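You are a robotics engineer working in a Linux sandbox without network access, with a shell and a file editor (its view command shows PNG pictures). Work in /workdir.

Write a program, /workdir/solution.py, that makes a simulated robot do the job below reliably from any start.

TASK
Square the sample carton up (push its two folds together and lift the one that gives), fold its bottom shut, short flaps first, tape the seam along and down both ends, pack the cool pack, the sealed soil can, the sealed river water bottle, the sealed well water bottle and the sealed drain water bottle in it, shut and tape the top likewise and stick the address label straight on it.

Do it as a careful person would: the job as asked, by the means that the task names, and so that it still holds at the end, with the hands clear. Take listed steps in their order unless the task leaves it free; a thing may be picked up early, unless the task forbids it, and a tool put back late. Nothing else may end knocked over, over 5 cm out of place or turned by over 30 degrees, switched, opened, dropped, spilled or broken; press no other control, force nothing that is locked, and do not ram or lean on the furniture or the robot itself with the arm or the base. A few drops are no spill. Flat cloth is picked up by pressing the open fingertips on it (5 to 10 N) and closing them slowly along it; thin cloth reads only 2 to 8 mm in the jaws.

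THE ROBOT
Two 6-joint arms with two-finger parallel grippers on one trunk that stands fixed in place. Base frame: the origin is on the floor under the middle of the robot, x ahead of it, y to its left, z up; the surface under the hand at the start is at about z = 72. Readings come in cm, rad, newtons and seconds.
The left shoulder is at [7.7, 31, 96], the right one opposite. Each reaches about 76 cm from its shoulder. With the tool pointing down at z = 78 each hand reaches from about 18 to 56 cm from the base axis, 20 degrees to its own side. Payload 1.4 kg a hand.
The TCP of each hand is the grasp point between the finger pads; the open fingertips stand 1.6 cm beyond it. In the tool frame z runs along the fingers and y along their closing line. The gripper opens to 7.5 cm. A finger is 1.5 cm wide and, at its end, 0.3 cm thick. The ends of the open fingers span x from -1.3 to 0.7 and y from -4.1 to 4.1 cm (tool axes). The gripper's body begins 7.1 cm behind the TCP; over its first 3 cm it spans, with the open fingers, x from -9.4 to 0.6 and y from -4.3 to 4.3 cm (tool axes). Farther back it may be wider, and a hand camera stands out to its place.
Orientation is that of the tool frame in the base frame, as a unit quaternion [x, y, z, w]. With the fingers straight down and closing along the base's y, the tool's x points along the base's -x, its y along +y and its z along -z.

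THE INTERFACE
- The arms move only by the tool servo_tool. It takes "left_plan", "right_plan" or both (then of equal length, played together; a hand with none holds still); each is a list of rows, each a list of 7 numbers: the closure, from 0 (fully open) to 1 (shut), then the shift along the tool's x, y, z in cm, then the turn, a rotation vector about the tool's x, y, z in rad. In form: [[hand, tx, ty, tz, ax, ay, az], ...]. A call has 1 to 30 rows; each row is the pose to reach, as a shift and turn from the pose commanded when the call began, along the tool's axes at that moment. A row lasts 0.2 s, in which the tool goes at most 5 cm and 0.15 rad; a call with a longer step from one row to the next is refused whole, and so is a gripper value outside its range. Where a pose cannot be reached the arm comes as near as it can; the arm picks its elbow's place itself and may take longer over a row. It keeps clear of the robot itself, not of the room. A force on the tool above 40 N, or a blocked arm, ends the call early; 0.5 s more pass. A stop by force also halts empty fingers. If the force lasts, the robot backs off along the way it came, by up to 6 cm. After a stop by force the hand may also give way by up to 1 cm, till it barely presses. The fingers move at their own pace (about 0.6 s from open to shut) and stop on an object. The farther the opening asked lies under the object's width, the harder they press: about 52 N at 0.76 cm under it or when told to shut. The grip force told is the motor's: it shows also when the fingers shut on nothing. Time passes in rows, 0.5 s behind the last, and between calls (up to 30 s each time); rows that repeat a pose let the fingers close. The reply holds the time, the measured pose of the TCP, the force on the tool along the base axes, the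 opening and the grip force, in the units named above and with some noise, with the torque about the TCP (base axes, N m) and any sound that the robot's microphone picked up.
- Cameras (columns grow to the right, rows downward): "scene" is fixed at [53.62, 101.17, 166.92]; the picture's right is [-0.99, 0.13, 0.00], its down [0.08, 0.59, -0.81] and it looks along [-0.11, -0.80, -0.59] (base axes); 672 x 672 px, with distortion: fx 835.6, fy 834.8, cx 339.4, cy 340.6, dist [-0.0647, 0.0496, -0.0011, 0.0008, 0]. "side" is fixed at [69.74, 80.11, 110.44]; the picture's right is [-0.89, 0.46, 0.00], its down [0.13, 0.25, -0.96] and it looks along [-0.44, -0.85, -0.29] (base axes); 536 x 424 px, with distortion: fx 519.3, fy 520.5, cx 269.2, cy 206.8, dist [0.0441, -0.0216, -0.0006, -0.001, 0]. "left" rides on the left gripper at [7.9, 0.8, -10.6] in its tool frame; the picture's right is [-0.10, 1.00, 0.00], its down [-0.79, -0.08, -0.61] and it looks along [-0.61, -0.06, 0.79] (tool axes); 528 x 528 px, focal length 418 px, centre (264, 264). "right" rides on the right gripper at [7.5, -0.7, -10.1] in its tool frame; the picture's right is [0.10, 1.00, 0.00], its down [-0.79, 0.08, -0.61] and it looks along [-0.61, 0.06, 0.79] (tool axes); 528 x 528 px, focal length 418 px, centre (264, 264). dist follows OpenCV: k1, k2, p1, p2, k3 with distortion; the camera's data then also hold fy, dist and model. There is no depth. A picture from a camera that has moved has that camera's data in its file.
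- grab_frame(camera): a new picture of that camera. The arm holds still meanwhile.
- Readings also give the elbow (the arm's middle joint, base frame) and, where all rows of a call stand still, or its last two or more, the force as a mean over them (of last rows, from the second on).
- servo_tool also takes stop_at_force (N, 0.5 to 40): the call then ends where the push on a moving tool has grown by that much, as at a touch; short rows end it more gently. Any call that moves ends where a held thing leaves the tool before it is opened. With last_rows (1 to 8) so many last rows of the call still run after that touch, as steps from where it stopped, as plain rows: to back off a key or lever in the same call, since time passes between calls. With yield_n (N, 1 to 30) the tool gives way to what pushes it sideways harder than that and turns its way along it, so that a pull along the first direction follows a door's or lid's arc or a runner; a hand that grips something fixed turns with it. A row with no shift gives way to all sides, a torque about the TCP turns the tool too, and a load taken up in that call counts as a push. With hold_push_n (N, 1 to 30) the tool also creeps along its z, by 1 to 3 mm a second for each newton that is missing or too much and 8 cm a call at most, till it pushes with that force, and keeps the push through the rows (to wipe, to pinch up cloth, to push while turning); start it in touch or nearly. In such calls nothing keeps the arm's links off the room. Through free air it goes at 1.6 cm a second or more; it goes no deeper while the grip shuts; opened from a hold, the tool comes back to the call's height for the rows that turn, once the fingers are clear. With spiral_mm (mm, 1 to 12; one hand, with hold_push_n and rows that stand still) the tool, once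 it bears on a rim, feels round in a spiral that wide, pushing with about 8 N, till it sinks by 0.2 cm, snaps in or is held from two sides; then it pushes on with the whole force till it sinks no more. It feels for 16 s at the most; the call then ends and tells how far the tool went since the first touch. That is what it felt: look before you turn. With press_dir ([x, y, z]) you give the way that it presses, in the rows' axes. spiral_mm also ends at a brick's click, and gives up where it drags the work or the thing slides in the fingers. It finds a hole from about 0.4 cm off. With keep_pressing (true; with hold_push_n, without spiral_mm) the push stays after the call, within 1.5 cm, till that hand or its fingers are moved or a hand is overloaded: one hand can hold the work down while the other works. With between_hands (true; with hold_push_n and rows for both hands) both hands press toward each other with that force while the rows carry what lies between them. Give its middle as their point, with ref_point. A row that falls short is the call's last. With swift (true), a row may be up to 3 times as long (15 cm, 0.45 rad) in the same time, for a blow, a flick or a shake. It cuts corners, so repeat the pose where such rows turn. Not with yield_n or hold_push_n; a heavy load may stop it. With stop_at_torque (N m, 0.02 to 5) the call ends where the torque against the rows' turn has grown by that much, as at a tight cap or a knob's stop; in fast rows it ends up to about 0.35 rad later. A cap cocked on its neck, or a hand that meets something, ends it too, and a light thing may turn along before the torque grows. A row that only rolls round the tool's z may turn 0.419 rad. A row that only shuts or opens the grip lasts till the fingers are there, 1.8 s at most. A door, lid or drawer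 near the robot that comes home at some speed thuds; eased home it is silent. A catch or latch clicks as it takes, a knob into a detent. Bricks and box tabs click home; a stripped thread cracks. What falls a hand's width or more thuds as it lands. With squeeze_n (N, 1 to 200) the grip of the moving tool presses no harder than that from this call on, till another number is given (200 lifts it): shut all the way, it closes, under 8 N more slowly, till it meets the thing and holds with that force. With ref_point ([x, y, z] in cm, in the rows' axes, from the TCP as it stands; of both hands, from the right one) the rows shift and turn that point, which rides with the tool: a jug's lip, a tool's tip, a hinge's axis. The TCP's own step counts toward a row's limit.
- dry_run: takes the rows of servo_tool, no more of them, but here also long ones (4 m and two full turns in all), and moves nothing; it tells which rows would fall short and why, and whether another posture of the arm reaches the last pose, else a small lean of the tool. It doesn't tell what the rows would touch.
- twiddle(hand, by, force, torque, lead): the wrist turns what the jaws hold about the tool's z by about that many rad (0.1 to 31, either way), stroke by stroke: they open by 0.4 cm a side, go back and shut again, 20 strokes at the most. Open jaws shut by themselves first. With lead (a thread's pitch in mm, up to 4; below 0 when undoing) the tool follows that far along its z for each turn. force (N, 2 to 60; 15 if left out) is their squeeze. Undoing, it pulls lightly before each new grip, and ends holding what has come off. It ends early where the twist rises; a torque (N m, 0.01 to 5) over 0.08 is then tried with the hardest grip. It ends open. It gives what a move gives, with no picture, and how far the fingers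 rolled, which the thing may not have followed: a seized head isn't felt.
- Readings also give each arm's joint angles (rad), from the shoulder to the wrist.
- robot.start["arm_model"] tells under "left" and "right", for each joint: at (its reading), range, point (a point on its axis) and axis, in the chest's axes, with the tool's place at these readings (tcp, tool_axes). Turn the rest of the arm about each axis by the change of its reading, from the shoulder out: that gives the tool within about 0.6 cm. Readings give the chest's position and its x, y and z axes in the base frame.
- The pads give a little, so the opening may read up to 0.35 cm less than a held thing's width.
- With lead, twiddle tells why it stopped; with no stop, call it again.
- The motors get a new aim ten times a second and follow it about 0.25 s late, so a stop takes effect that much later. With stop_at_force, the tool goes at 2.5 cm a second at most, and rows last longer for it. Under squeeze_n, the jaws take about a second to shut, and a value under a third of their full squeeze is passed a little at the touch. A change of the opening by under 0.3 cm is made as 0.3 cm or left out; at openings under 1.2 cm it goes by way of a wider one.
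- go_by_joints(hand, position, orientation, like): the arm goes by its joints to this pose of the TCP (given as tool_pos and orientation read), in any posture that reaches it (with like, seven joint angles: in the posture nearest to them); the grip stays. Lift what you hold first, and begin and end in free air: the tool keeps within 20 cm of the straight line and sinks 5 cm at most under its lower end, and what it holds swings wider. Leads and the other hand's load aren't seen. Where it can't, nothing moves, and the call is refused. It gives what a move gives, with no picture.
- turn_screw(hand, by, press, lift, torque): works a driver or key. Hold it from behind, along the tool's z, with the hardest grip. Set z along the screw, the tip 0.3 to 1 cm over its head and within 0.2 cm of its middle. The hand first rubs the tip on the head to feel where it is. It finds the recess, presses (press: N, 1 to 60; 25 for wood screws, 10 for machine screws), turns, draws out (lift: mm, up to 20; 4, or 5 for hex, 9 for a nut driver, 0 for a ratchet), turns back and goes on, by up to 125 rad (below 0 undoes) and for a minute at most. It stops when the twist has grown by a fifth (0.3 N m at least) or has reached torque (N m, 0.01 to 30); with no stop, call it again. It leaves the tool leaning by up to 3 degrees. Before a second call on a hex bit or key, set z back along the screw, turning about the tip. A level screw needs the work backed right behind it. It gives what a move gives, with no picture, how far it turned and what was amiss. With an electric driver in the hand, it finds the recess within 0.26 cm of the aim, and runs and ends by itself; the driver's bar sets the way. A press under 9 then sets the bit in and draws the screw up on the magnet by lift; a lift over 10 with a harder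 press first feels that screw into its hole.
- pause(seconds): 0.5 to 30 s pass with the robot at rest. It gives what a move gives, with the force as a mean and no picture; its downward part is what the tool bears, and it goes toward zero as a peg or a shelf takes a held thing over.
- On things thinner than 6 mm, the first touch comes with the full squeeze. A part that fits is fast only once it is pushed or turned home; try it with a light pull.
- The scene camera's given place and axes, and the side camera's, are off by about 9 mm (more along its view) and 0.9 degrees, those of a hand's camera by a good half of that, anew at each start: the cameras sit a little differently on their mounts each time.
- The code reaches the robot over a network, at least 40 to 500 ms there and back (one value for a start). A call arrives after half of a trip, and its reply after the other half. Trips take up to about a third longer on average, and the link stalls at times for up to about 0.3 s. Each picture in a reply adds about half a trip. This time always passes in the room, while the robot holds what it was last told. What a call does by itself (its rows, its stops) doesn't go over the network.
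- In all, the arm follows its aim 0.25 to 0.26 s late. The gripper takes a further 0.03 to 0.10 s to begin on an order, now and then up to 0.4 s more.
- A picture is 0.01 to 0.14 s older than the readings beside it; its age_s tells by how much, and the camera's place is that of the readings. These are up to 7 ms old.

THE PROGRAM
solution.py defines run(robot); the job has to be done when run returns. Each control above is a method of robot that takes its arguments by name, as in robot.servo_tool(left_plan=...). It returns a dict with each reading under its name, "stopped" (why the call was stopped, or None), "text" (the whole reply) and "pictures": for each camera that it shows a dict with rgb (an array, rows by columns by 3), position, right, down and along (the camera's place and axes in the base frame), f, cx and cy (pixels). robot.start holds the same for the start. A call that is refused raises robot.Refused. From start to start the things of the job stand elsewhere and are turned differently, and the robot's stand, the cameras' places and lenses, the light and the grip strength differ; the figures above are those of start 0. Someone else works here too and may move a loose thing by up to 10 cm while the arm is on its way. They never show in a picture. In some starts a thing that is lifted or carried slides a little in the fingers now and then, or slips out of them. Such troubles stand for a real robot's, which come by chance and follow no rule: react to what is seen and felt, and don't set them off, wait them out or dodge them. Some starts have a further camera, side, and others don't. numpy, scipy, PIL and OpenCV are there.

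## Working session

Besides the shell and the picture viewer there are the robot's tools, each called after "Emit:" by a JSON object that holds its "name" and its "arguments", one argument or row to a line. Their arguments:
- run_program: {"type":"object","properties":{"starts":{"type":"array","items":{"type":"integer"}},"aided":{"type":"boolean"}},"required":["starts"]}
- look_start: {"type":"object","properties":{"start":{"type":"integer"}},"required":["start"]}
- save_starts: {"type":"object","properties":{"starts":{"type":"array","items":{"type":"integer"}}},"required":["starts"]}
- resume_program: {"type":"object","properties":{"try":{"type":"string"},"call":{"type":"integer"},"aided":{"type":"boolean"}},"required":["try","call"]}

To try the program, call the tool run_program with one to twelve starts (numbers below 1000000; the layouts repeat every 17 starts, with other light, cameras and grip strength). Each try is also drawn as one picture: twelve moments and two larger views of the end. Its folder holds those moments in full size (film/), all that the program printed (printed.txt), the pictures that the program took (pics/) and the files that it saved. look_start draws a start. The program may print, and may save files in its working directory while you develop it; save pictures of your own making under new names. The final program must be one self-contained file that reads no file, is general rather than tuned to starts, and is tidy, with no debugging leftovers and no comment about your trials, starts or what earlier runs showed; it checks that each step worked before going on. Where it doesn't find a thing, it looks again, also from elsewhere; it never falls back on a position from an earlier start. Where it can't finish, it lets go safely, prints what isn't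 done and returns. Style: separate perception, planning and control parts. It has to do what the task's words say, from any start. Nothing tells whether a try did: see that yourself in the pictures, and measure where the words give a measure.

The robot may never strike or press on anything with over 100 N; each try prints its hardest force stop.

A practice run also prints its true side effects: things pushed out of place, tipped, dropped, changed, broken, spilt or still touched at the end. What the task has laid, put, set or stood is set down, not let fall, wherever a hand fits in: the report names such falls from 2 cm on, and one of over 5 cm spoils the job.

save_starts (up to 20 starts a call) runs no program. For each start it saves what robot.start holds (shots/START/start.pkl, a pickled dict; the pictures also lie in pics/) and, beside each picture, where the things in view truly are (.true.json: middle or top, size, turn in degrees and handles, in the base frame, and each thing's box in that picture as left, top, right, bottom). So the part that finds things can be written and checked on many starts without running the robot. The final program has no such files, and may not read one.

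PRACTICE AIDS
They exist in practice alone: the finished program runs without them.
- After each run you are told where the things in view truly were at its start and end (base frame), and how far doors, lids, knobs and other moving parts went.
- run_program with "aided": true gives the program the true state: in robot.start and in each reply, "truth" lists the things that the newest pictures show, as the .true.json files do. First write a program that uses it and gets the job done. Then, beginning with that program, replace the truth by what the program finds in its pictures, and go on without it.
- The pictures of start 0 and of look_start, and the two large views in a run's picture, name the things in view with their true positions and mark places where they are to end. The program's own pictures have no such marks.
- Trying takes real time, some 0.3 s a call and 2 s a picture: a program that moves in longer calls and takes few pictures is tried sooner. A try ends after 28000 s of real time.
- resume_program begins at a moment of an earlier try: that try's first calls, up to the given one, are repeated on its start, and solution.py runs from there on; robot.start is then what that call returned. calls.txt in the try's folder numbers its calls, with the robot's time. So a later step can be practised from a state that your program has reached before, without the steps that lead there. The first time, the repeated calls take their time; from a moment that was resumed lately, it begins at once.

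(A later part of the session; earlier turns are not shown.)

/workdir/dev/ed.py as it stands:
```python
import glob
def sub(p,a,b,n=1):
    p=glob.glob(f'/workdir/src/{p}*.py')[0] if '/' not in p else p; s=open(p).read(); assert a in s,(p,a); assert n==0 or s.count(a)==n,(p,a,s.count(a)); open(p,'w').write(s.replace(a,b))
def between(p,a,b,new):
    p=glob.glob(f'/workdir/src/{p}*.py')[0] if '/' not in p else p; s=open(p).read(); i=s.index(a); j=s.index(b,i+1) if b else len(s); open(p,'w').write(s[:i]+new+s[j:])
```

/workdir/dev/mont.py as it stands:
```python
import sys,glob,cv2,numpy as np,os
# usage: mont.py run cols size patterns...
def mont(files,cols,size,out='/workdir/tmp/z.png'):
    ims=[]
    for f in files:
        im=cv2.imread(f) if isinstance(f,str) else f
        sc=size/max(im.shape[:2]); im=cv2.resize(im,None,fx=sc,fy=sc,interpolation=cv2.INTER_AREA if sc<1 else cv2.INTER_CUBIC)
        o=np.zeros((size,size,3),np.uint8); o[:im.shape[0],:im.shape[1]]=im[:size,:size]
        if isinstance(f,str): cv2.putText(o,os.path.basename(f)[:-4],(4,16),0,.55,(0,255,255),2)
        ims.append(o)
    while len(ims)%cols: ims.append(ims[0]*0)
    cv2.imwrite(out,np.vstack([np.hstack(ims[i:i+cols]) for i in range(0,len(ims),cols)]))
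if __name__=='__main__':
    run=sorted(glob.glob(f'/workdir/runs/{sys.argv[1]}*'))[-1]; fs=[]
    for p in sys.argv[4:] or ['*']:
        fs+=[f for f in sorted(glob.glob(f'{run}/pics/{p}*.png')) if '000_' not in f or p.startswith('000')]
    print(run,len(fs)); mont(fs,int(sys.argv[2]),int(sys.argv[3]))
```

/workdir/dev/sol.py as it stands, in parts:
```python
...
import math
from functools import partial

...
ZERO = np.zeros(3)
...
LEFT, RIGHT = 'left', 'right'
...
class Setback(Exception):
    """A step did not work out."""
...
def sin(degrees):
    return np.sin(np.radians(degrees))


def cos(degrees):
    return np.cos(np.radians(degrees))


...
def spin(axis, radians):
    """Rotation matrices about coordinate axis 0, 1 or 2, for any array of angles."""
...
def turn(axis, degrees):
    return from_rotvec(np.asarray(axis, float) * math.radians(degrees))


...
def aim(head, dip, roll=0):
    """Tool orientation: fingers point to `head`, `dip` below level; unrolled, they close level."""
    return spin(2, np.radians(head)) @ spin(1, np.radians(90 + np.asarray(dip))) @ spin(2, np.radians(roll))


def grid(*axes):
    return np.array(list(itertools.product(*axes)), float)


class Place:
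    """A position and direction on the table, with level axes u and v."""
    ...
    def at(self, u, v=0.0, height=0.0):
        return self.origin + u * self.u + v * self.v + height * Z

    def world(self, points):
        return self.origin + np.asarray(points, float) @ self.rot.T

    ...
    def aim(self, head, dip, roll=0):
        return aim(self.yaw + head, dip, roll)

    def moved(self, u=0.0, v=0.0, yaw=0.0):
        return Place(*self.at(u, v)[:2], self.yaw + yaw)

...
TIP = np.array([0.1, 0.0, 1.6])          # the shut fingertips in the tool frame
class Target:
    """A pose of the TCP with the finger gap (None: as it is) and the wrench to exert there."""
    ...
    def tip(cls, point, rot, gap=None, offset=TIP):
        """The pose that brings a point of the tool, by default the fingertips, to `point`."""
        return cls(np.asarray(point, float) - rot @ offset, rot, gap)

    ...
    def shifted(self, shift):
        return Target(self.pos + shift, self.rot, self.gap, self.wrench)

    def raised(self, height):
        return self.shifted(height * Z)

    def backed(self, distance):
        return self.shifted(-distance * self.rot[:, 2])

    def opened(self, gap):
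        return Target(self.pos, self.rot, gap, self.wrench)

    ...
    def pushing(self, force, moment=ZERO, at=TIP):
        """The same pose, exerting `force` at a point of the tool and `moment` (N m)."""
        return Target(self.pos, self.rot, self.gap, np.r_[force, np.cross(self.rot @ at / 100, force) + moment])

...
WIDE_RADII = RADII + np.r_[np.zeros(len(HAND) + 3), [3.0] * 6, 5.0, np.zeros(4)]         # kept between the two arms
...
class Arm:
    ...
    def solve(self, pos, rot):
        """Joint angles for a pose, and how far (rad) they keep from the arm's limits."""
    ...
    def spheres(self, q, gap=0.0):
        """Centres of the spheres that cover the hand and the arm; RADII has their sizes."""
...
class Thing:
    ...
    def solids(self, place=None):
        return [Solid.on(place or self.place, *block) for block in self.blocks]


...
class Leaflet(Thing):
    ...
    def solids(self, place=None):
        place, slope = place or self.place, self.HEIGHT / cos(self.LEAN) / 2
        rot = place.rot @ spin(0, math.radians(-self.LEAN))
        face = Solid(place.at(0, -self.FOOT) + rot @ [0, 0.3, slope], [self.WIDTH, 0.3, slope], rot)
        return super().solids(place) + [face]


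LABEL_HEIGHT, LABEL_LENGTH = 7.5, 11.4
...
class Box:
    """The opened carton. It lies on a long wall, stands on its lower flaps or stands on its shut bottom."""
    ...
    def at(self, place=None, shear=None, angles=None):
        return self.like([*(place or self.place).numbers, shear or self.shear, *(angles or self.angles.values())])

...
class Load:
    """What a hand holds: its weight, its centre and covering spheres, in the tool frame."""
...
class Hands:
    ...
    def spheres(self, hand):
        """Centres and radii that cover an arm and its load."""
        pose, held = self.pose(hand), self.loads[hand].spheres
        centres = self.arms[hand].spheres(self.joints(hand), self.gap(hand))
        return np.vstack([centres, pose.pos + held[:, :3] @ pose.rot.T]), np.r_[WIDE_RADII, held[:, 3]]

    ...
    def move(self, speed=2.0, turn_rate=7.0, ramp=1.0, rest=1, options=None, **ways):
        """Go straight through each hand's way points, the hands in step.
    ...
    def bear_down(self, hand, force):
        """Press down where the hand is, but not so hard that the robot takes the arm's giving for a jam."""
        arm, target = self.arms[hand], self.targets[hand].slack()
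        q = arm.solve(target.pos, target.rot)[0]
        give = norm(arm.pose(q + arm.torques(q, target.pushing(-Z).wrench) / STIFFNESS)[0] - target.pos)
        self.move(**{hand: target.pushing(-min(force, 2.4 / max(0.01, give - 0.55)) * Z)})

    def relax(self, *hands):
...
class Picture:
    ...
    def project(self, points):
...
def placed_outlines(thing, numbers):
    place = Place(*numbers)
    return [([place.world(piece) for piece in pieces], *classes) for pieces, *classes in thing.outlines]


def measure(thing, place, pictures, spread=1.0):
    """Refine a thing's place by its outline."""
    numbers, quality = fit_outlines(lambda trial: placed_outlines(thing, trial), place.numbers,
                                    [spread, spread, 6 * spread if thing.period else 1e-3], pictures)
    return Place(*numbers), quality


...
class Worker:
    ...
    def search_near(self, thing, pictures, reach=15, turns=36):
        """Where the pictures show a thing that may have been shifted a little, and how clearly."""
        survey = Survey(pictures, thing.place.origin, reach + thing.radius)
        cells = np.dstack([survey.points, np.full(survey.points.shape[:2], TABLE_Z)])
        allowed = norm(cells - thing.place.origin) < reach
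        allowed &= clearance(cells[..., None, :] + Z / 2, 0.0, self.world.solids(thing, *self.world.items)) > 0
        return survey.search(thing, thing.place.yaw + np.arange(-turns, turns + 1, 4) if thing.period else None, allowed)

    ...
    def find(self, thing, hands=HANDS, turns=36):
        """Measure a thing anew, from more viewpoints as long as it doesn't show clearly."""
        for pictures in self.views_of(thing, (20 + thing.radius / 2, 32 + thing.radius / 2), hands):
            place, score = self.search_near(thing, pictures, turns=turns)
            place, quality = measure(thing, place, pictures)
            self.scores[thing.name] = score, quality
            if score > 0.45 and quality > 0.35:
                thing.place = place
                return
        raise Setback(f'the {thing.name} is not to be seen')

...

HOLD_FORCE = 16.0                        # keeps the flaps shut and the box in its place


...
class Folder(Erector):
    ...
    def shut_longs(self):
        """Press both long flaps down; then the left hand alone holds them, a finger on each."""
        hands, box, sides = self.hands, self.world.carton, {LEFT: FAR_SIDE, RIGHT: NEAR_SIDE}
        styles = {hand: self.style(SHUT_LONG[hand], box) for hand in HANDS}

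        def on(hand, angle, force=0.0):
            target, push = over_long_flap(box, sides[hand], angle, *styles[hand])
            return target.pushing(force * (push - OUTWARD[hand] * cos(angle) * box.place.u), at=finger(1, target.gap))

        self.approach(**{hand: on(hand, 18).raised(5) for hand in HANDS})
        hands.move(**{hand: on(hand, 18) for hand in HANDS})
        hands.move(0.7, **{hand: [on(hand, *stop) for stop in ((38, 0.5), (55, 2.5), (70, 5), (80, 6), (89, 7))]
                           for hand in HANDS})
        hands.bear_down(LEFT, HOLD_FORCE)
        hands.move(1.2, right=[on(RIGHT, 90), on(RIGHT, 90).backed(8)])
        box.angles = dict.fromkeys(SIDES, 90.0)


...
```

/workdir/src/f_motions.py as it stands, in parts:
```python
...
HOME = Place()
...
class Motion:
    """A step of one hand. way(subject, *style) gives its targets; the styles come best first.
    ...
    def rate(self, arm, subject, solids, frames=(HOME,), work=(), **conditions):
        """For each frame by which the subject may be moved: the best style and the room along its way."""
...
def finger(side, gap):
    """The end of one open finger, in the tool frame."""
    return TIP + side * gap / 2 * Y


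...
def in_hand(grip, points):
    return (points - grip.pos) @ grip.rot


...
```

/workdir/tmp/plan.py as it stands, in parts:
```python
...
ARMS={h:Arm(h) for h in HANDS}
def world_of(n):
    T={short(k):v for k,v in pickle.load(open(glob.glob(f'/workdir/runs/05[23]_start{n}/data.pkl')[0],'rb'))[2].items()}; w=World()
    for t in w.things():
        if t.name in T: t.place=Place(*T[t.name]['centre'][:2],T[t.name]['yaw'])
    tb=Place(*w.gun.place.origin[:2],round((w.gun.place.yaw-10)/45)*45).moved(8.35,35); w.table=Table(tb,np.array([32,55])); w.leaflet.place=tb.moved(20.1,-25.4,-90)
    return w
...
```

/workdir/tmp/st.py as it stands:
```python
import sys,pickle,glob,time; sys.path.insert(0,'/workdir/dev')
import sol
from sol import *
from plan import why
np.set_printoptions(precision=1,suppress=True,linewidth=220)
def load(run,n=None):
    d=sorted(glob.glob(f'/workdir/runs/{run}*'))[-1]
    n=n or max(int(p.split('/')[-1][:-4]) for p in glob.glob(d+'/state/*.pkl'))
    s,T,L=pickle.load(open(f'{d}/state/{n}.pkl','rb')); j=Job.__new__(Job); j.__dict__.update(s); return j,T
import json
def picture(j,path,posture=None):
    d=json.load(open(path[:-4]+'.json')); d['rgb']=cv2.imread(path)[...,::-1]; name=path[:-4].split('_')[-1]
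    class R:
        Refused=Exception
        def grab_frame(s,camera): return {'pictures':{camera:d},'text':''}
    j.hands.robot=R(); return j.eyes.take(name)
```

Emit:
{"name": "resume_program", "arguments": {
  "try": "102_start0",
  "call": 515,
  "aided": true
}}

```text
start 0: the program ran to its end; ended at 1397 s after 34 calls; force stops 0; side effects: pk carton back top is still touched; pk carton front top is still touched; picture: runs/103_start0/film.png
truly, at the start (base frame, cm): sample carton middle [33.1, -17.5, 72.2], turned -135.0 degrees; cool pack middle [42.3, 8.6, 73.2], turned 6.0 degrees; sample carton inside top [29.9, -14.4, 80.3], turned -135.0 degrees; sealed soil can middle [56.1, 17.0, 73.6], turned 168.0 degrees; sealed river water bottle middle [47.8, 19.6, 75.8], turned -160.0 degrees; sealed well water bottle middle [51.8, 4.6, 75.8], turned -162.0 degrees; sealed drain water bottle middle [63.6, 8.0, 75.8], turned 31.0 degrees; address label middle [61.7, -6.6, 79.5], turned -135.0 degrees; sample carton left top flap middle [41.8, -21.2, 72.8], turned to 0.0 degrees (shut 90.0, open 0.0); sample carton front top flap middle [39.5, -24.0, 72.2], turned to 0.0 degrees (shut 90.0, open 0.0); sample carton left wall middle [35.6, -15.1, 72.8], turned to 2.0 degrees (shut 90.0, open 0.0); sample carton back top flap middle [28.2, -35.3, 73.1], turned to 0.0 degrees (shut 90.0, open 0.0); sample carton left bottom flap middle [29.4, -8.9, 72.8], turned to 0.0 degrees (shut 90.0, open 0.0); sample carton back wall middle [21.8, -28.8, 73.1], turned to 178.0 degrees (shut 90.0, open 0.0); sample carton front bottom flap middle [26.6, -11.1, 72.2], turned to 0.0 degrees (shut 90.0, open 0.0); sample carton back bottom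 flap middle [15.3, -22.4, 73.1], turned to 0.0 degrees (shut 90.0, open 0.0)
truly, at the end (base frame, cm): sample carton middle [48.6, -8.1, 77.2], turned -60.0 degrees; sealed soil can middle [41.8, -13.1, 76.7], turned 67.0 degrees; sealed drain water bottle middle [36.9, -15.6, 76.1], turned 177.0 degrees; address label middle [61.7, -6.6, 79.5], turned -135.0 degrees; sample carton left top flap middle [37.7, -5.7, 81.9], turned to 89.5 degrees (shut 90.0, open 0.0); sample carton back top flap middle [38.0, -14.3, 82.5], turned to 86.6 degrees (shut 90.0, open 0.0); sample carton right top flap middle [45.4, -18.8, 81.9], turned to 89.5 degrees (shut 90.0, open 0.0); sample carton front top flap middle [45.1, -10.2, 82.7], turned to 84.5 degrees (shut 90.0, open 0.0); sample carton back wall middle [34.5, -16.4, 77.2], turned to 90.1 degrees (shut 90.0, open 0.0); sample carton left wall middle [35.7, -2.2, 77.2], turned to 89.9 degrees (shut 90.0, open 0.0); sample carton right wall middle [47.4, -22.4, 77.2], turned to 89.9 degrees (shut 90.0, open 0.0); label feeder middle [63.6, -8.4, 75.7], turned -135.0 degrees
truly, parts that move: sample carton left top flap turns from 90 (shut) to 0 (open) degrees: 0 at the start, -1 to 107.1 on the way, 89.5 at the end; sample carton front top flap turns from 90 (shut) to 0 (open) degrees: 0 at the start, 0 to 89.1 on the way, 84.5 at the end; sample carton left wall turns from 90 (shut) to 0 (open) degrees: 2 at the start, 2 to 89.9 on the way, 89.9 at the end; sample carton back top flap turns from 90 (shut) to 0 (open) degrees: 0 at the start, -1.5 to 90 on the way, 86.6 at the end; sample carton left bottom flap turns from 90 (shut) to 0 (open) degrees: 0 at the start, 0 to 89.7 on the way, 89.7 at the end; sample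 carton back wall turns from 90 (shut) to 0 (open) degrees: 178 at the start, 90.1 to 178 on the way, 90.1 at the end; sample carton front bottom flap turns from 90 (shut) to 0 (open) degrees: 0 at the start, 0 to 90 on the way, 90 at the end; sample carton back bottom flap turns from 90 (shut) to 0 (open) degrees: 0 at the start, 0 to 0 on the way, 0 at the end
ABORT   File "/workdir/dev/devrun.py", line 21, in send
    try: _send(s,rows,opt)
         ~~~~~^^^^^^^^^^^^
  File "/workdir/dev/sol.py", line 802, in send
    raise Stopped(trouble)
sol.Stopped: stopped in row 11 (left hand): the arm was blocked (hand on something outside); the commanded pose is now the measured one
```

```bash
cd /workdir; dev/lq 103_start0 90 150
```

```text
resume (np.float64(0.04358898943540377), '/workdir/runs/102_start0/state/515.pkl', 515)
   T [48.5, -8.3, 77.2] yaw -59 tilt 90 | Bw=90 Lb=90 Lt=57 Lw=90 Rb=90 Rt=55 Rw=90
   T [48.5, -8.3, 77.2] yaw -59 tilt 90 | Fb=90
#519 fold_longs:2635 R 36,-9,82 e0.5,-0.5,-0.8 a1 g0.0 F0,0,-8 
   T [48.4, -8.2, 77.2] yaw -60 tilt 90 | Lt=100 Rt=86
#520 fold_longs:2637 R 36,-9,82 e0.4,-0.5,-0.9 a1 g0.0 F0,0,-6 
#521 pinch_long:2609 L 41,4,88 e-0.4,0.0,-1.0 a2 g4.5 
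   T [48.4, -8.2, 77.2] yaw -60 tilt 90 | Ft=4
#525 fold_longs:2640 L 40,-3,86 e0.0,0.3,-0.0 a1 g0.3 F0,0,-4 
   T [48.2, -7.8, 77.2] yaw -59 tilt 90 | Ft=46
   T [48.2, -7.8, 77.2] yaw -59 tilt 90 | Lt=87
#527 finish_long:2623 L 39,-4,85 e-0.2,0.4,-0.0 a1 g0.3 F0,0,-4 
   T [47.9, -7.7, 77.2] yaw -59 tilt 90 | Ft=61
   T [48.0, -7.8, 77.2] yaw -59 tilt 90 | Ft=35
   T [48.0, -7.8, 77.2] yaw -59 tilt 90 | Ft=28 Lt=85 Rt=84
#531 pinch_long:2609 L 27,-4,88 e-0.7,0.2,-1.2 a3 g4.5 
   T [48.0, -7.8, 77.2] yaw -59 tilt 90 | Bt=2
#535 finish_long:2623 L 34,-7,85 e0.0,-0.0,0.1 a1 g0.3 F0,0,-4 
   T [48.3, -8.0, 77.2] yaw -60 tilt 90 | Bt=60 Ft=26 Lt=88 Rt=88
   T [48.4, -7.8, 77.2] yaw -59 tilt 90 | Bt=34 Lt=85 Rt=85
   T [48.4, -7.8, 77.2] yaw -59 tilt 90 | Bt=27
   box  [ 40.6 -12.3 -60.2  90.2  89.7  25.9  87.5  29.6] err [-0.8 -0.3 -1.2  0.7  5.5  0.3  3.3  2.6] (np.float64(0.9331395348837209), 2)
== checkpoint 541 longs2 t=1372
#542 approach:2159 L 42,-6,95 e-0.4,-0.0,-1.3 a2 g5.6 
#546 shut_longs:2655 L 42,-6,90 e-0.1,-0.0,-0.1 a1 g5.6 | R 36,-18,88 e0.2,0.2,0.1 a1 g0.0 
#547 shut_longs:2656 L 37,-7,83 e0.8,-0.9,0.3 a2 g5.6 F-0,-0,-7 | R 40,-16,83 e0.3,0.4,0.0 a1 g0.0 F0,0,-7 
   T [48.4, -7.8, 77.2] yaw -59 tilt 90 | Bt=90 Ft=89 Lt=90 Rt=90
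#548 bear_down:728 L 37,-7,83 e1.3,-1.3,0.6 a4 g5.6 F0,0,-16 STOP stopped in row 11 (left hand): the arm was blocked (hand on something outside); the 
   T [48.6, -8.1, 77.2] yaw -60 tilt 90 | Bt=87 Ft=85
ABORT   File "/workdir/dev/devrun.py", line 21, in send
    try: _send(s,rows,opt)
         ~~~~~^^^^^^^^^^^^
  File "/workdir/dev/sol.py", line 802, in send
    raise Stopped(trouble)
sol.Stopped: stopped in row 11 (left hand): the arm was blocked (hand on something outside); the commanded pose is now the measured one

== checkpoint 549 end t=1396
```

```bash
cd /workdir/dev; python3 - <<'EOF'
from ed import *
sub('c_',"""        self.move(**{hand: target.pushing(-min(force, 2.4 / max(0.01, give - 0.55)) * Z)})
""","""        for share in (1, 0.85, 0.7):
            with suppress(Stopped):
                return self.move(**{hand: target.pushing(-share * min(force, 2.4 / max(0.01, give - 0.55)) * Z)})
        raise Setback('the hand cannot bear down')
""")
sub('a_',"from functools import partial","from contextlib import suppress\nfrom functools import partial")
sub('m_',"""HOLD_FORCE = 16.0                        # keeps the flaps shut and the box in its place
""",'''def hold_force(box):
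    """What keeps the flaps shut and the box in its place; a packed box helps with its weight."""
    return 16.0 if box.on_flaps else 12.5
''')
sub('m_',"bear_down(LEFT, HOLD_FORCE)","bear_down(LEFT, hold_force(box))")
sub('n_',"bear_down(LEFT, HOLD_FORCE)","bear_down(LEFT, hold_force(box))")
EOF
./build
```

```text
(no output)
```

Emit:
{"name": "resume_program", "arguments": {
  "try": "103_start0",
  "call": 541,
  "aided": true
}}

```text
start 0: the program ran to its end; ended at 1564 s after 67 calls; force stops 0; side effects: none; picture: runs/104_start0/film.png
truly, at the start (base frame, cm): sample carton middle [33.1, -17.5, 72.2], turned -135.0 degrees; cool pack middle [42.3, 8.6, 73.2], turned 6.0 degrees; sample carton inside top [29.9, -14.4, 80.3], turned -135.0 degrees; sealed soil can middle [56.1, 17.0, 73.6], turned 168.0 degrees; sealed river water bottle middle [47.8, 19.6, 75.8], turned -160.0 degrees; sealed well water bottle middle [51.8, 4.6, 75.8], turned -162.0 degrees; sealed drain water bottle middle [63.6, 8.0, 75.8], turned 31.0 degrees; address label middle [61.7, -6.6, 79.5], turned -135.0 degrees; sample carton left top flap middle [41.8, -21.2, 72.8], turned to 0.0 degrees (shut 90.0, open 0.0); sample carton front top flap middle [39.5, -24.0, 72.2], turned to 0.0 degrees (shut 90.0, open 0.0); sample carton left wall middle [35.6, -15.1, 72.8], turned to 2.0 degrees (shut 90.0, open 0.0); sample carton back top flap middle [28.2, -35.3, 73.1], turned to 0.0 degrees (shut 90.0, open 0.0); sample carton left bottom flap middle [29.4, -8.9, 72.8], turned to 0.0 degrees (shut 90.0, open 0.0); sample carton back wall middle [21.8, -28.8, 73.1], turned to 178.0 degrees (shut 90.0, open 0.0); sample carton front bottom flap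 middle [26.6, -11.1, 72.2], turned to 0.0 degrees (shut 90.0, open 0.0); sample carton back bottom flap middle [15.3, -22.4, 73.1], turned to 0.0 degrees (shut 90.0, open 0.0)
truly, at the end (base frame, cm): sample carton middle [48.9, -7.8, 77.2], turned -56.0 degrees; address label middle [61.7, -6.6, 79.5], turned -135.0 degrees; red tape gun middle [3.7, -52.9, 74.9], turned -13.0 degrees; carton leaflet middle [31.6, -64.1, 85.3], turned -135.0 degrees; collection vial middle [-28.8, -68.1, 77.3], turned -135.0 degrees
truly, parts that move: sample carton left top flap turns from 90 (shut) to 0 (open) degrees: 0 at the start, 0 to 100.5 on the way, 89.7 at the end; sample carton front top flap turns from 90 (shut) to 0 (open) degrees: 0 at the start, 0 to 90 on the way, 90 at the end; sample carton left wall turns from 90 (shut) to 0 (open) degrees: 2 at the start, 2 to 89.9 on the way, 89.9 at the end; sample carton back top flap turns from 90 (shut) to 0 (open) degrees: 0 at the start, -1.5 to 90.3 on the way, 90 at the end; sample carton left bottom flap turns from 90 (shut) to 0 (open) degrees: 0 at the start, 0 to 89.7 on the way, 89.7 at the end; sample carton back wall turns from 90 (shut) to 0 (open) degrees: 178 at the start, 90.1 to 178 on the way, 90.1 at the end; sample carton front bottom flap turns from 90 (shut) to 0 (open) degrees: 0 at the start, 0 to 90 on the way, 90 at the end; sample carton back bottom flap turns from 90 (shut) to 0 (open) degrees: 0 at the start, 0 to 90 on the way, 90 at the end
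ABORT   File "/workdir/dev/sol.py", line 2716, in return_gun
    self.find(world.gun, [RIGHT])
    ~~~~~~~~~^^^^^^^^^^^^^^^^^^^^
  File "/workdir/dev/sol.py", line 2279, in find
    raise Setback(f'the {thing.name} is not to be seen')
sol.Setback: the tape gun is not to be seen
```

```bash
cd /workdir; dev/lq 104_start0 90 150
```

```text
resume (np.float64(0.04690415759823751), '/workdir/runs/103_start0/state/541.pkl', 541)
#542 approach:2163 L 42,-6,95 e-0.4,0.0,-1.4 a2 g5.6 
   T [48.4, -7.8, 77.2] yaw -59 tilt 90 | Bb=90 Bt=27 Bw=90 Fb=90 Ft=26 Lb=90 Lt=84 Lw=90 Rb=90 Rt=84 Rw=90
#543 approach:2163 L 42,-6,95 e-0.1,0.2,-1.0 a1 g5.6 
#546 shut_longs:2661 L 42,-6,90 e-0.2,0.3,-0.2 a1 g5.6 | R 36,-18,88 e0.2,0.2,0.1 a1 g0.0 
#547 shut_longs:2662 L 37,-7,83 e0.8,-0.8,0.3 a2 g5.6 F-0,-0,-7 | R 40,-16,83 e0.2,0.4,0.0 a1 g0.0 F0,0,-7 
   T [48.4, -7.8, 77.2] yaw -59 tilt 90 | Bt=90 Ft=90 Lt=90 Rt=90
#548 bear_down:731 L 37,-7,83 e0.6,-0.8,0.3 a2 g5.6 F0,0,-12 
   box  [ 40.5 -12.2 -59.8  91.4  90.   90.6  90.   90.9] err [-0.8 -0.2 -0.8  1.6  0.   0.7  0.   0.6] (np.float64(0.987012987012987), 2)
== checkpoint 553 shut2 t=1407
#560 take_gun:2727 R -4,-53,86 e0.2,-0.5,0.0 a1 g2.2 | roller 29.1,-47.3,5.4 
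   off leafl[-1.  -0.2 -1. ] addre[-0.7 -0.4 -0.4] tape [-0.5  0.6 -0.8]
== checkpoint 561 take2 t=1423
#562 tape_seam:2780 R 43,-52,112 e0.4,0.3,-0.4 a1 g2.2 | roller 23.0,-8.3,17.9 
#563 tape_seam:2780 R 51,-26,96 e0.3,0.5,-0.4 a1 g2.2 | roller 16.6,0.3,-5.6 
#564 tape_seam:2780 R 51,-26,96 e0.1,-0.1,-0.4 a0 g2.2 | roller 17.2,-0.1,-5.6 
#565 roll:2742 R 49,-22,96 e-0.1,-0.1,-0.1 a1 g2.2 F-3,5,0 | roller 12.8,-0.0,-5.3  heard: rip, snap, rip
#566 roll:2742 R 49,-22,101 e0.0,-0.3,-0.4 a1 g2.2 F-2,3,0 | roller 12.8,-0.3,-0.6  heard: rip, rip
#567 roll:2742 R 49,-22,102 e-0.2,0.4,0.0 a2 g2.2 F-1,2,0 | roller 11.9,0.1,0.8 
#568 roll:2742 R 49,-22,103 e-0.3,0.5,-0.2 a2 g2.2 F-1,2,0 | roller 11.5,0.1,1.1 
#569 roll:2742 R 49,-22,103 e-0.7,1.0,-0.6 a4 g2.2 F-1,2,0 | roller 10.5,-0.3,1.3 
#570 roll:2742 R 48,-20,103 e-0.0,-0.1,0.1 a1 g2.2 F0,0,-6 | roller 10.5,0.1,1.3  heard: rip
#571 roll:2742 R 44,-14,103 e0.2,-0.7,0.1 a2 g2.2 F0,0,-6 | roller 4.6,0.1,1.4  heard: rip, rip
#573 tape_seam:2784 L 43,-5,82 e-0.1,-0.1,0.5 a1 g0.0 F0,0,-3 
#574 bear_down:731 L 43,-5,82 e-0.1,-0.1,0.6 a1 g0.0 F0,0,-12 
#575 roll:2742 R 35,2,94 e0.3,-0.9,0.7 a3 g2.2 F0,0,-6 | roller 1.2,-0.3,0.7  heard: rip, rip
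#576 roll:2742 R 31,8,91 e0.4,-0.7,0.1 a2 g2.2 F0,0,-6 | roller -3.5,-0.0,0.8  heard: rip
#577 roll:2742 R 28,13,91 e0.3,-0.5,0.4 a2 g2.2 F0,0,-6 | roller -9.5,0.1,0.9  heard: rip, rip
#578 roll:2742 R 28,14,91 e0.4,-0.7,0.5 a2 g2.2 F0,0,-6 | roller -10.3,0.1,0.9  heard: rip
#579 roll:2742 R 28,14,91 e0.4,-0.8,0.5 a2 g2.2 F0,0,-6 | roller -10.8,0.0,1.0 
#580 roll:2742 R 27,15,91 e0.4,-0.7,0.5 a2 g2.2 F0,0,-6 | roller -11.5,0.1,0.9 
#581 roll:2742 R 27,15,91 e-0.2,0.1,0.2 a7 g2.2 F0,0,-6 | roller -13.8,0.5,-1.0 
#582 roll:2742 R 27,15,90 e-0.2,0.1,0.3 a4 g2.2 F3,-5,0 | roller -13.8,0.3,-1.8  heard: rip
#583 roll:2742 R 29,12,91 e0.3,-0.7,0.3 a1 g2.2 F3,-5,0 | roller -13.0,-0.1,-4.8  heard: rip
#584 roll:2742 R 30,10,93 e0.0,-0.3,0.3 a1 g2.2 F3,-5,0 | roller -12.8,0.1,-5.0 
#585 roll:2742 R 31,9,94 e0.2,-0.3,0.3 a1 g2.2 F3,-5,0 | roller -12.7,0.1,-4.9 
#586 roll:2742 R 31,8,94 e-0.0,-0.2,0.3 a1 g2.2 F3,-5,0 | roller -12.7,0.1,-4.8  heard: snap
#587 roll:2742 R 30,10,94 e0.3,-0.4,0.6 a1 g2.2 | roller -15.8,0.3,-4.8 
#590 tape_seam:2793 R 30,10,104 e0.2,-0.4,0.2 a1 g2.2 | roller -15.6,0.1,5.1 
   off leafl[-1.  -0.2 -1. ] addre[-0.7 -0.4 -0.4] tape [-28.6 -58.   39.2]
== checkpoint 591 tape2 t=1517
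#592 lay_gun:2732 R 45,-44,100 e0.4,0.4,-0.1 a0 g2.2 | roller 23.0,-21.3,2.4 
#593 lay_gun:2732 R -2,-55,86 e0.8,-0.1,-0.3 a1 g2.2 | roller 28.6,-42.7,4.1 
#594 lay_gun:2732 R -4,-53,86 e0.5,-0.3,-0.2 a1 g2.2 | roller 29.2,-46.9,5.1 
#595 lay_gun:2732 R -4,-53,86 e0.2,-0.0,-0.1 a0 g2.2 | roller 28.8,-47.2,5.3 
#596 lay_gun:2733 R -4,-53,75 e0.0,0.2,0.0 a0 g2.2 | roller 28.5,-47.1,-5.1 
#597 lay_gun:2734 R -4,-53,72 e1.0,-0.1,0.7 a3 g2.2 F0,0,-4 | roller 29.2,-46.7,-6.1 
#598 release_gun:2688 R -4,-53,72 e0.7,-0.8,0.8 a4 g4.4 
   off leafl[-1.  -0.2 -1. ] addre[-0.7 -0.4 -0.4] tape [-2.4  0.1  0.2]
== checkpoint 602 lay2 t=1553
ABORT   File "/workdir/dev/sol.py", line 2716, in return_gun
    self.find(world.gun, [RIGHT])
    ~~~~~~~~~^^^^^^^^^^^^^^^^^^^^
  File "/workdir/dev/sol.py", line 2279, in find
    raise Setback(f'the {thing.name} is not to be seen')
sol.Setback: the tape gun is not to be seen

== checkpoint 608 end t=1563
```

```bash
cd /workdir; rm -f tmp/z.png; python3 dev/mont.py 104_start0 3 440 $(ls runs/104_start0/pics | grep png | tail -3 | cut -c1-5); cd tmp; cat > k3.py <<'EOF'
from st import *
j,T=load('104_start0'); w=j.world; print(j.scores['tape gun'],w.gun.place.numbers,T['tape gun']['centre'],T['tape gun']['yaw'])
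EOF
python3 k3.py
```

```text
/workdir/runs/104_start0 3
(0.7254629731178284, np.float64(0.3287128712871287)) [  1.3 -52.8 347.2] [3.7, -52.9, 74.9] -13.0
```

View /workdir/tmp/z.png

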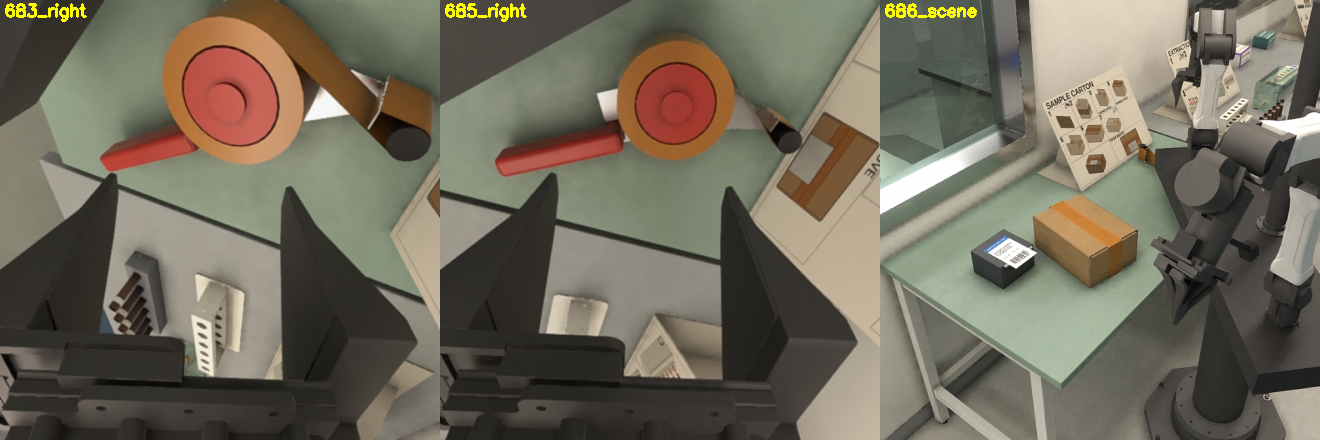

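```bash
cd /workdir/tmp; ls ../runs/104_start0/pics | grep png | tail -5; cat > k3.py <<'EOF'
from st import *
sys.path.insert(0,'/workdir/dev'); from mont import mont
j,T=load('104_start0'); w=j.world; g=w.gun
P=[picture(j,'/workdir/runs/104_start0/pics/'+n+'.png') for n in ('683_right','685_right','686_scene')]
COL=np.array([[128,128,128],[0,160,0],[40,110,190],[0,0,255],[0,255,0],[255,0,0],[255,200,0],[0,0,0],[255,255,255],[200,0,200]],np.uint8)
ims=[]
for p in P:
    pl,s=j.search_near(g,[p]); m,q=measure(g,pl,[p]); print(p.name,pl.numbers,round(s,2),m.numbers,round(q,2))
    im=COL[p.classes].copy()
    for pcs,*_ in placed_outlines(g,m.numbers):
        for pc in pcs: cv2.polylines(im,[cv2.convexHull(p.project(pc).astype(np.int32))],True,(0,255,255),1)
    ims.append(im)
pl,s=j.search_near(g,P); m,q=measure(g,pl,P); print(pl.numbers,s,m.numbers,q)
mont(ims,3,440)
EOF
rm -f z.png; python3 k3.py
```

```text
680_scene.png
681_scene.png
683_right.png
685_right.png
686_scene.png
right [  2.5 -52.8 347.2] 0.87 [  2.7 -52.9 349.5] 0.28
right [  3.3 -52.8 347.2] 0.79 [  3.3 -52.7 348.7] 0.57
scene [  7.3 -47.2 319.2] 0.2 [  7.1 -47.2 321.4] 0.1
[  2.5 -52.8 347.2] 0.7291666865348816 [  2.8 -52.8 348. ] 0.3201581027667984
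```

View /workdir/tmp/z.png

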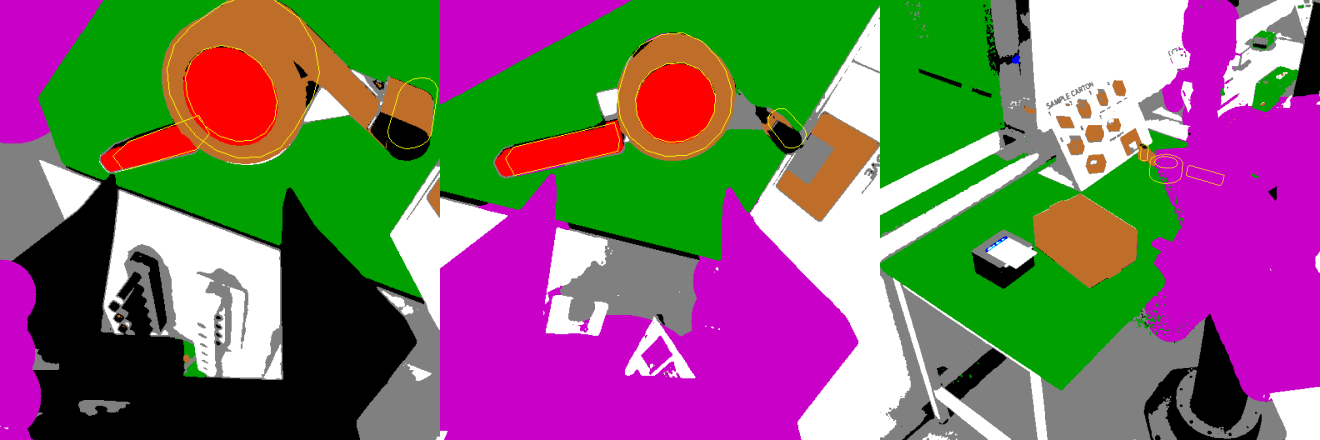

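```bash
cd /workdir; cat runs/048_start7/exp_copy.py; echo ------; cat runs/050_start7/exp_copy.py; ls runs/048_start7/pics runs/050_start7/pics | grep png | tr '\n' ' '
```

```text
from arm import *
def lab(b):
    for k,x in things(b).items():
        if 'label' in k: print('    ',k,{a:v for a,v in x.items() if a not in('name','box')})
def main(b):
    c=np.array(b.truth['address label']['centre']); a=b.truth['address label']['yaw']; e=D(a+90); s=D(a); print(c,a)
    R=aim(a+90,28,-90); P=c-4.1*e-.2*Z
    g=tip(P,R,3.0)
    b.swing(left=g.shift(-4*e+8*Z)); b.move(left=g.back(4),hold=2); b.trim('left'); b.move(left=g.back(4),hold=2); b.look('left')
    b.move(left=g,v=1.5,hold=2); b.look('left'); b.jaws('left',0,4); b.look('left'); lab(b)
    for d in (2,5,8,11):
        b.move(left=g.jaws(0).shift(-d*.8*e+.6*d*Z),v=1,hold=1); b.look('left'); lab(b)
    b.move(left=g.jaws(0).shift(-6*e+18*Z)); b.look('left'); b.look('scene'); b.look('side'); lab(b)
------
from arm import *
def lab(b,x):
    t=things(b).get('address label')
    if t: print('     label',x.of(np.array(t['centre'])).round(1),t['yaw'],t['tilt'],t['foot_top_z'])
def main(b):
    x=Box((38.9,-4.8),-51,18.45); H=x.H; work=[solid(x,0,H)]
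    R=aim(x.yaw,34,-90); E=x.at(5.7,3,H)
    at=lambda t,up=0,L=9.7:tip(E-L*math.cos(rad(t))*x.u+(L*math.sin(rad(t))+up)*Z,R,0)
    oth=(spheres('left',at(25).p,R)[0],RAD)
    Q=choose('right',[(x.at(u,3,H),None,work) for u in (4.5,-1)],aims(range(0,180,15),(50,60,70),range(-90,91,30)),other=oth)
    pr=lambda u,f,up=0,v=3:tip(x.at(u,v,H+up),Q,0).push(-f*Z)
    b.move(left=at(45,0),v=.7,hold=1); b.move(left=at(30,0,9.9),v=.7)
    b.swing(right=pr(4.5,0,6)); b.move(right=[pr(4.5,0,1),pr(4.5,0),pr(4.5,8)],v=1,hold=2); b.look('right'); lab(b,x)
    b.move(left=at(8,0,9.9).push(-2*x.u),v=.7,hold=2); b.look('right'); lab(b,x)
    b.move(right=pr(0,8).push(-8*Z-2*x.u),v=.7); b.look('right'); b.look('left'); lab(b,x)
    b.move(left=at(6,0,9.9).jaws(.9),right=pr(0,14),hold=3); lab(b,x)
    for d in (1.5,3,5):
        b.move(left=at(6,0,9.9).jaws(.9).shift(-d*x.u),v=.5,hold=2); b.look('right'); lab(b,x)
    b.move(left=at(6,8,9.9).jaws(.9).shift(-12*x.u),v=1,hold=2); b.look('right'); lab(b,x); b.look('left')
267_left.png 269_left.png 271_left.png 273_left.png 276_left.png 278_left.png 280_left.png 282_left.png 283_scene.png 284_side.png 290_right.png 292_right.png 295_right.png 296_left.png 299_right.png 301_right.png 303_right.png 305_right.png 306_left.png 
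```

```bash
cd /workdir; rm -f tmp/z.png; python3 - <<'EOF'
import sys; sys.path.insert(0,'dev')
from mont import mont
A='runs/048_start7/pics/'; B='runs/050_start7/pics/'
mont([A+'267_left.png',A+'269_left.png',A+'284_side.png',B+'290_right.png',B+'295_right.png',B+'301_right.png',B+'305_right.png',B+'306_left.png'],4,330)
EOF
cat runs/050_start7/printed.txt runs/050_start7/log.txt 2>/dev/null | grep label | cut -c1-150; cat runs/048_start7/printed.txt runs/048_start7/log.txt 2>/dev/null | grep "address label" | cut -c1-220
```

```text
     label [ 0.6  2.7 21.3] -142.0 50 [90.4, 96.1]
     label [ 0.   2.7 19.6] -141.0 3 [90.4, 92.8]
     label [-0.2  2.9 19.5] -141.0 1 [90.4, 92.7]
     label [-0.5  2.9 19.3] -141.0 0 [90.4, 92.2]
     label [-0.7  3.  18.5] -141.0 0 [90.4, 90.7]
     label [-0.7  3.  18.5] -141.0 0 [90.4, 90.7]
     label [-0.7  3.  18.5] -141.0 0 [90.4, 90.7]
     label [-0.7  3.  18.5] -141.0 0 [90.3, 90.7]
     address label {'centre': [59.2, 42.1, 80.5], 'size': [7.6, 11.4, 0.0], 'yaw': -82.0, 'tilt': 0, 'foot_top_z': [79.5, 81.5]}
     address label {'centre': [57.5, 41.4, 80.8], 'size': [7.6, 11.4, 0.0], 'yaw': -83.0, 'tilt': 7, 'foot_top_z': [79.5, 82.1]}
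     address label {'centre': [54.8, 41.0, 81.6], 'size': [7.6, 11.4, 0.0], 'yaw': -83.0, 'tilt': 19, 'foot_top_z': [79.5, 83.6]}
     address label {'centre': [52.1, 40.8, 82.5], 'size': [7.6, 11.4, 0.0], 'yaw': -83.0, 'tilt': 32, 'foot_top_z': [79.5, 85.6]}
     address label {'centre': [49.2, 40.4, 83.7], 'size': [7.6, 11.4, 0.0], 'yaw': -83.0, 'tilt': 40, 'foot_top_z': [80.1, 87.3]}
     address label {'centre': [51.9, 41.0, 94.8], 'size': [7.6, 11.4, 0.0], 'yaw': -83.0, 'tilt': 40, 'foot_top_z': [91.2, 98.5]}
```

View /workdir/tmp/z.png

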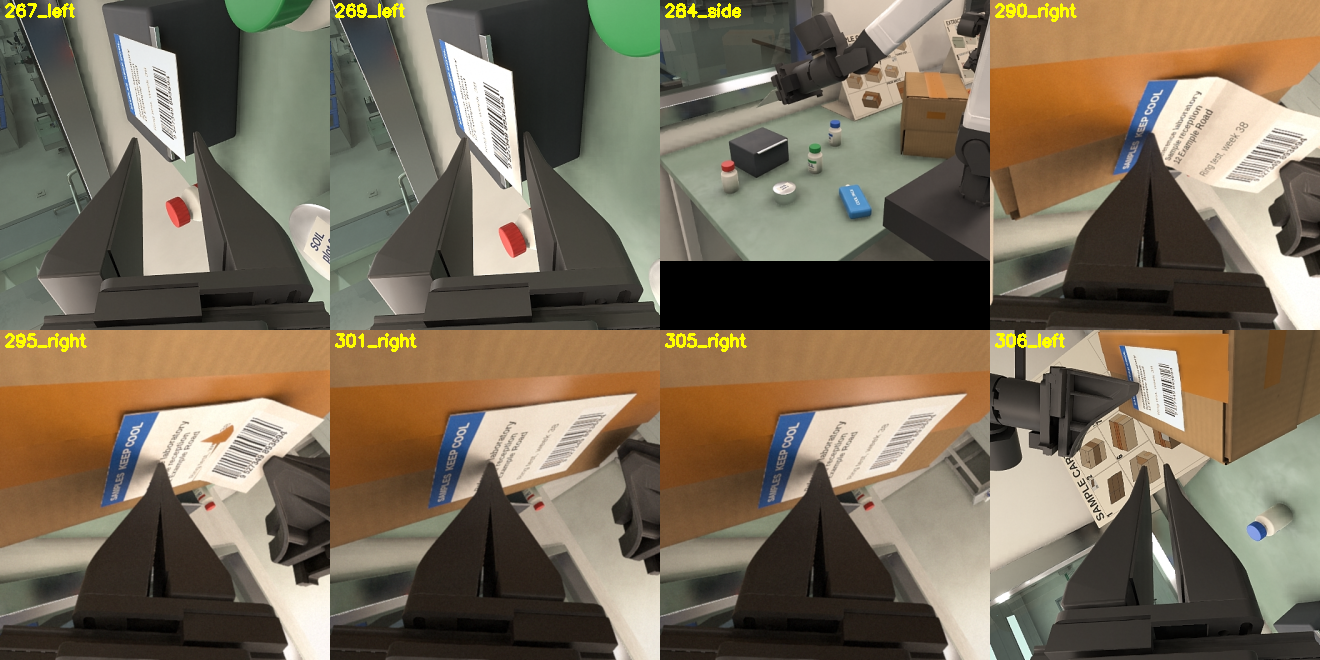

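```bash
cd /workdir/dev; cat >> ../src/f_motions.py <<'EOF'

# Labelling. The left hand holds the label's free end between an upper and a lower finger.

LABEL_FREE = 9.8                         # how far the label reaches beyond the fingertips
LABEL_V = 3.5                            # its place beside the seam


def on_label(along, point, dip, skew, roll):
    return Target.tip(point, turn(along.v, dip) @ along.aim(skew, 0, roll), 0)


def peel_label(feeder, dip, skew, roll):
    along = feeder.moved(yaw=90)
    grip = on_label(along, along.at(LABEL_LENGTH / 2 - LABEL_FREE, 0, LABEL_HEIGHT - 0.2), dip, skew, roll)
    return [grip.backed(4).opened(3), grip.opened(3)] + [grip.shifted(up * Z - back * along.u) for back, up in ((9, 7), (8, 14))]


def laying_label(box, angle, skew, roll):
    """The hand when the label slopes at this angle from where its far end belongs."""
    point = box.place.at(LABEL_LENGTH / 2 - LABEL_FREE * cos(angle), LABEL_V, box.top + LABEL_FREE * sin(angle))
    return on_label(box.place, point, 34, skew, roll)


def lay_label(box, skew, roll):
    high, low = laying_label(box, 45, skew, roll), laying_label(box, 7, skew, roll)
    return [high.raised(6), high, low, low.shifted(-5 * box.place.u)]


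def label_load(skew, roll):
    hand = on_label(HOME, ZERO, 0, skew, roll)
    points = grid((3, 6, 8.5), (-2.3, 2.3), (0,)) @ spin(1, 0.15).T
    return Load(0.02, TIP, np.c_[in_hand(hand, points), np.full(len(points), 1.8)])


def dab_label(box, head, dip, roll):
    return [Target.tip(box.place.at(u, LABEL_V, box.top), box.place.aim(head, dip, roll), 0) for u in (4, 0.4, -4)]


LABEL_HOLDS = list(itertools.product((0, 15, -15, 30, -30), (-90, 90)))
PEEL_LABEL = Motion(LEFT, lambda feeder, dip, hold: peel_label(feeder, dip, *hold), (28, 20, 36), LABEL_HOLDS)
DAB_LABEL = Motion(RIGHT, dab_label, (135, 110, 160, 85), (62, 72, 50), (0, 45, -45))
EOF
cat >> ../src/g_layout.py <<'EOF'


def plan_labelling(world, arms):
    """The dip at the feeder and the hold on the label that leave the most room, there and at the box."""
    box, feeder = world.carton, world.feeder

    def way(_, dip, hold):
        return peel_label(feeder.place, dip, *hold) + lay_label(box, *hold)

    motion = Motion(LEFT, way, (28, 20, 36), LABEL_HOLDS)
    (style,), (room,) = motion.rate(arms[LEFT], None, world.solids(box, feeder), work=box.solids() + feeder.solids())
    return style, room
EOF
python3 - <<'EOF'
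from ed import *
sub('f_',"""PEEL_LABEL = Motion(LEFT, lambda feeder, dip, hold: peel_label(feeder, dip, *hold), (28, 20, 36), LABEL_HOLDS)
""","")
sub('j_',"if score > 0.45 and quality > 0.35:","if score > 0.45 and score + quality > 0.85:")
EOF
./build; cd ../tmp; cat > l1.py <<'EOF'
from plan import *
Ws={}
for f in glob.glob('lay_*.pkl'): Ws.update({n:r[1] for n,r in pickle.load(open(f,'rb')).items()})
for n in range(17):
    w=world_of(n); w.items=[]; W=Ws.get(n,Place(42,-14,-60)); w.carton=box=Box(W,90,on_flaps=False,).at(angles=dict.fromkeys(SIDES,90.0))
    (dip,hold),room=plan_labelling(w,ARMS)
    t=laying_label(box,20,*hold); other=ARMS[LEFT].spheres(ARMS[LEFT].solve(t.pos,t.rot)[0],1),WIDE_RADII
    m=Motion(RIGHT,lambda b,*s:dab_label(b,*s)[:2],(135, 110, 160, 85), (62, 72, 50), (0, 45, -45))
    print(n,W.numbers,w.feeder.place.numbers,dip,hold,round(room,1),m.rate(ARMS[RIGHT],box,w.solids(box),other=other),DAB_LABEL.rate(ARMS[RIGHT],box,w.solids(box))[1])
EOF
python3 l1.py
```

```text
0 [ 42. -14. -60.] [  61.7   -6.6 -135. ] 28 (-30, -90) -12.2 ([(135, 50, 45)], array([3.6])) [9.]
1 [ 42. -18. -60.] [  50.     6.5 -146. ] 28 (-30, -90) -12.2 ([(135, 50, 45)], array([3.6])) [9.]
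2 [ 42. -14. -60.] [  67.8   -4.5 -141. ] 28 (-30, -90) -12.2 ([(135, 50, 45)], array([3.6])) [9.]
3 [ 42. -14. -60.] [  56.8  -11.4 -133. ] 28 (-30, -90) -12.2 ([(135, 50, 45)], array([3.6])) [4.7]
4 [ 42. -14. -60.] [  69.2   -2.7 -128. ] 28 (-30, -90) -12.2 ([(135, 50, 45)], array([3.6])) [9.]
5 [ 42. -18. -60.] [  61.1   -0.7 -171. ] 36 (-30, -90) -35.4 ([(135, 50, 45)], array([3.6])) [9.]
6 [ 42. -14. -60.] [  77.9   -6.7 -158. ] 20 (-30, -90) -51.9 ([(135, 50, 45)], array([3.6])) [9.]
7 [ 42. -10. -60.] [ 58.8  42.  -82. ] 28 (-30, -90) -12.2 ([(135, 50, 45)], array([3.6])) [9.]
8 [ 42. -12. -60.] [  61.7   -6.6 -135. ] 28 (-30, -90) -12.2 ([(135, 50, 45)], array([3.6])) [9.]
9 [ 44. -16. -60.] [ 58.7  37.9 -81. ] 28 (-30, -90) -12.2 ([(135, 50, 45)], array([3.6])) [9.]
10 [ 42. -10. -60.] [  65.    -4.2 -162. ] 28 (-30, -90) -32.6 ([(135, 50, 45)], array([3.6])) [9.]
11 [ 42. -18. -60.] [  55.1    6.1 -159. ] 28 (-30, -90) -12.2 ([(135, 50, 45)], array([3.6])) [9.]
12 [ 42. -10. -60.] [  69.5    0.9 -128. ] 28 (-30, -90) -12.2 ([(135, 50, 45)], array([3.6])) [9.]
13 [ 42. -18. -60.] [  62.9  -14.1 -115. ] 28 (-30, -90) -12.2 ([(135, 50, 45)], array([3.6])) [9.]
14 [ 42. -12. -60.] [  67.    -9.7 -141. ] 28 (-30, -90) -12.2 ([(135, 50, 45)], array([3.6])) [9.]
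15 [ 44. -16. -60.] [ 58.9  14.7 -91. ] 28 (-30, -90) -12.2 ([(135, 50, 45)], array([3.6])) [9.]
16 [ 40. -22. -60.] [  58.2  -15.4 -120. ] 28 (-30, -90) -12.2 ([(135, 50, 45)], array([3.6])) [8.9]
```

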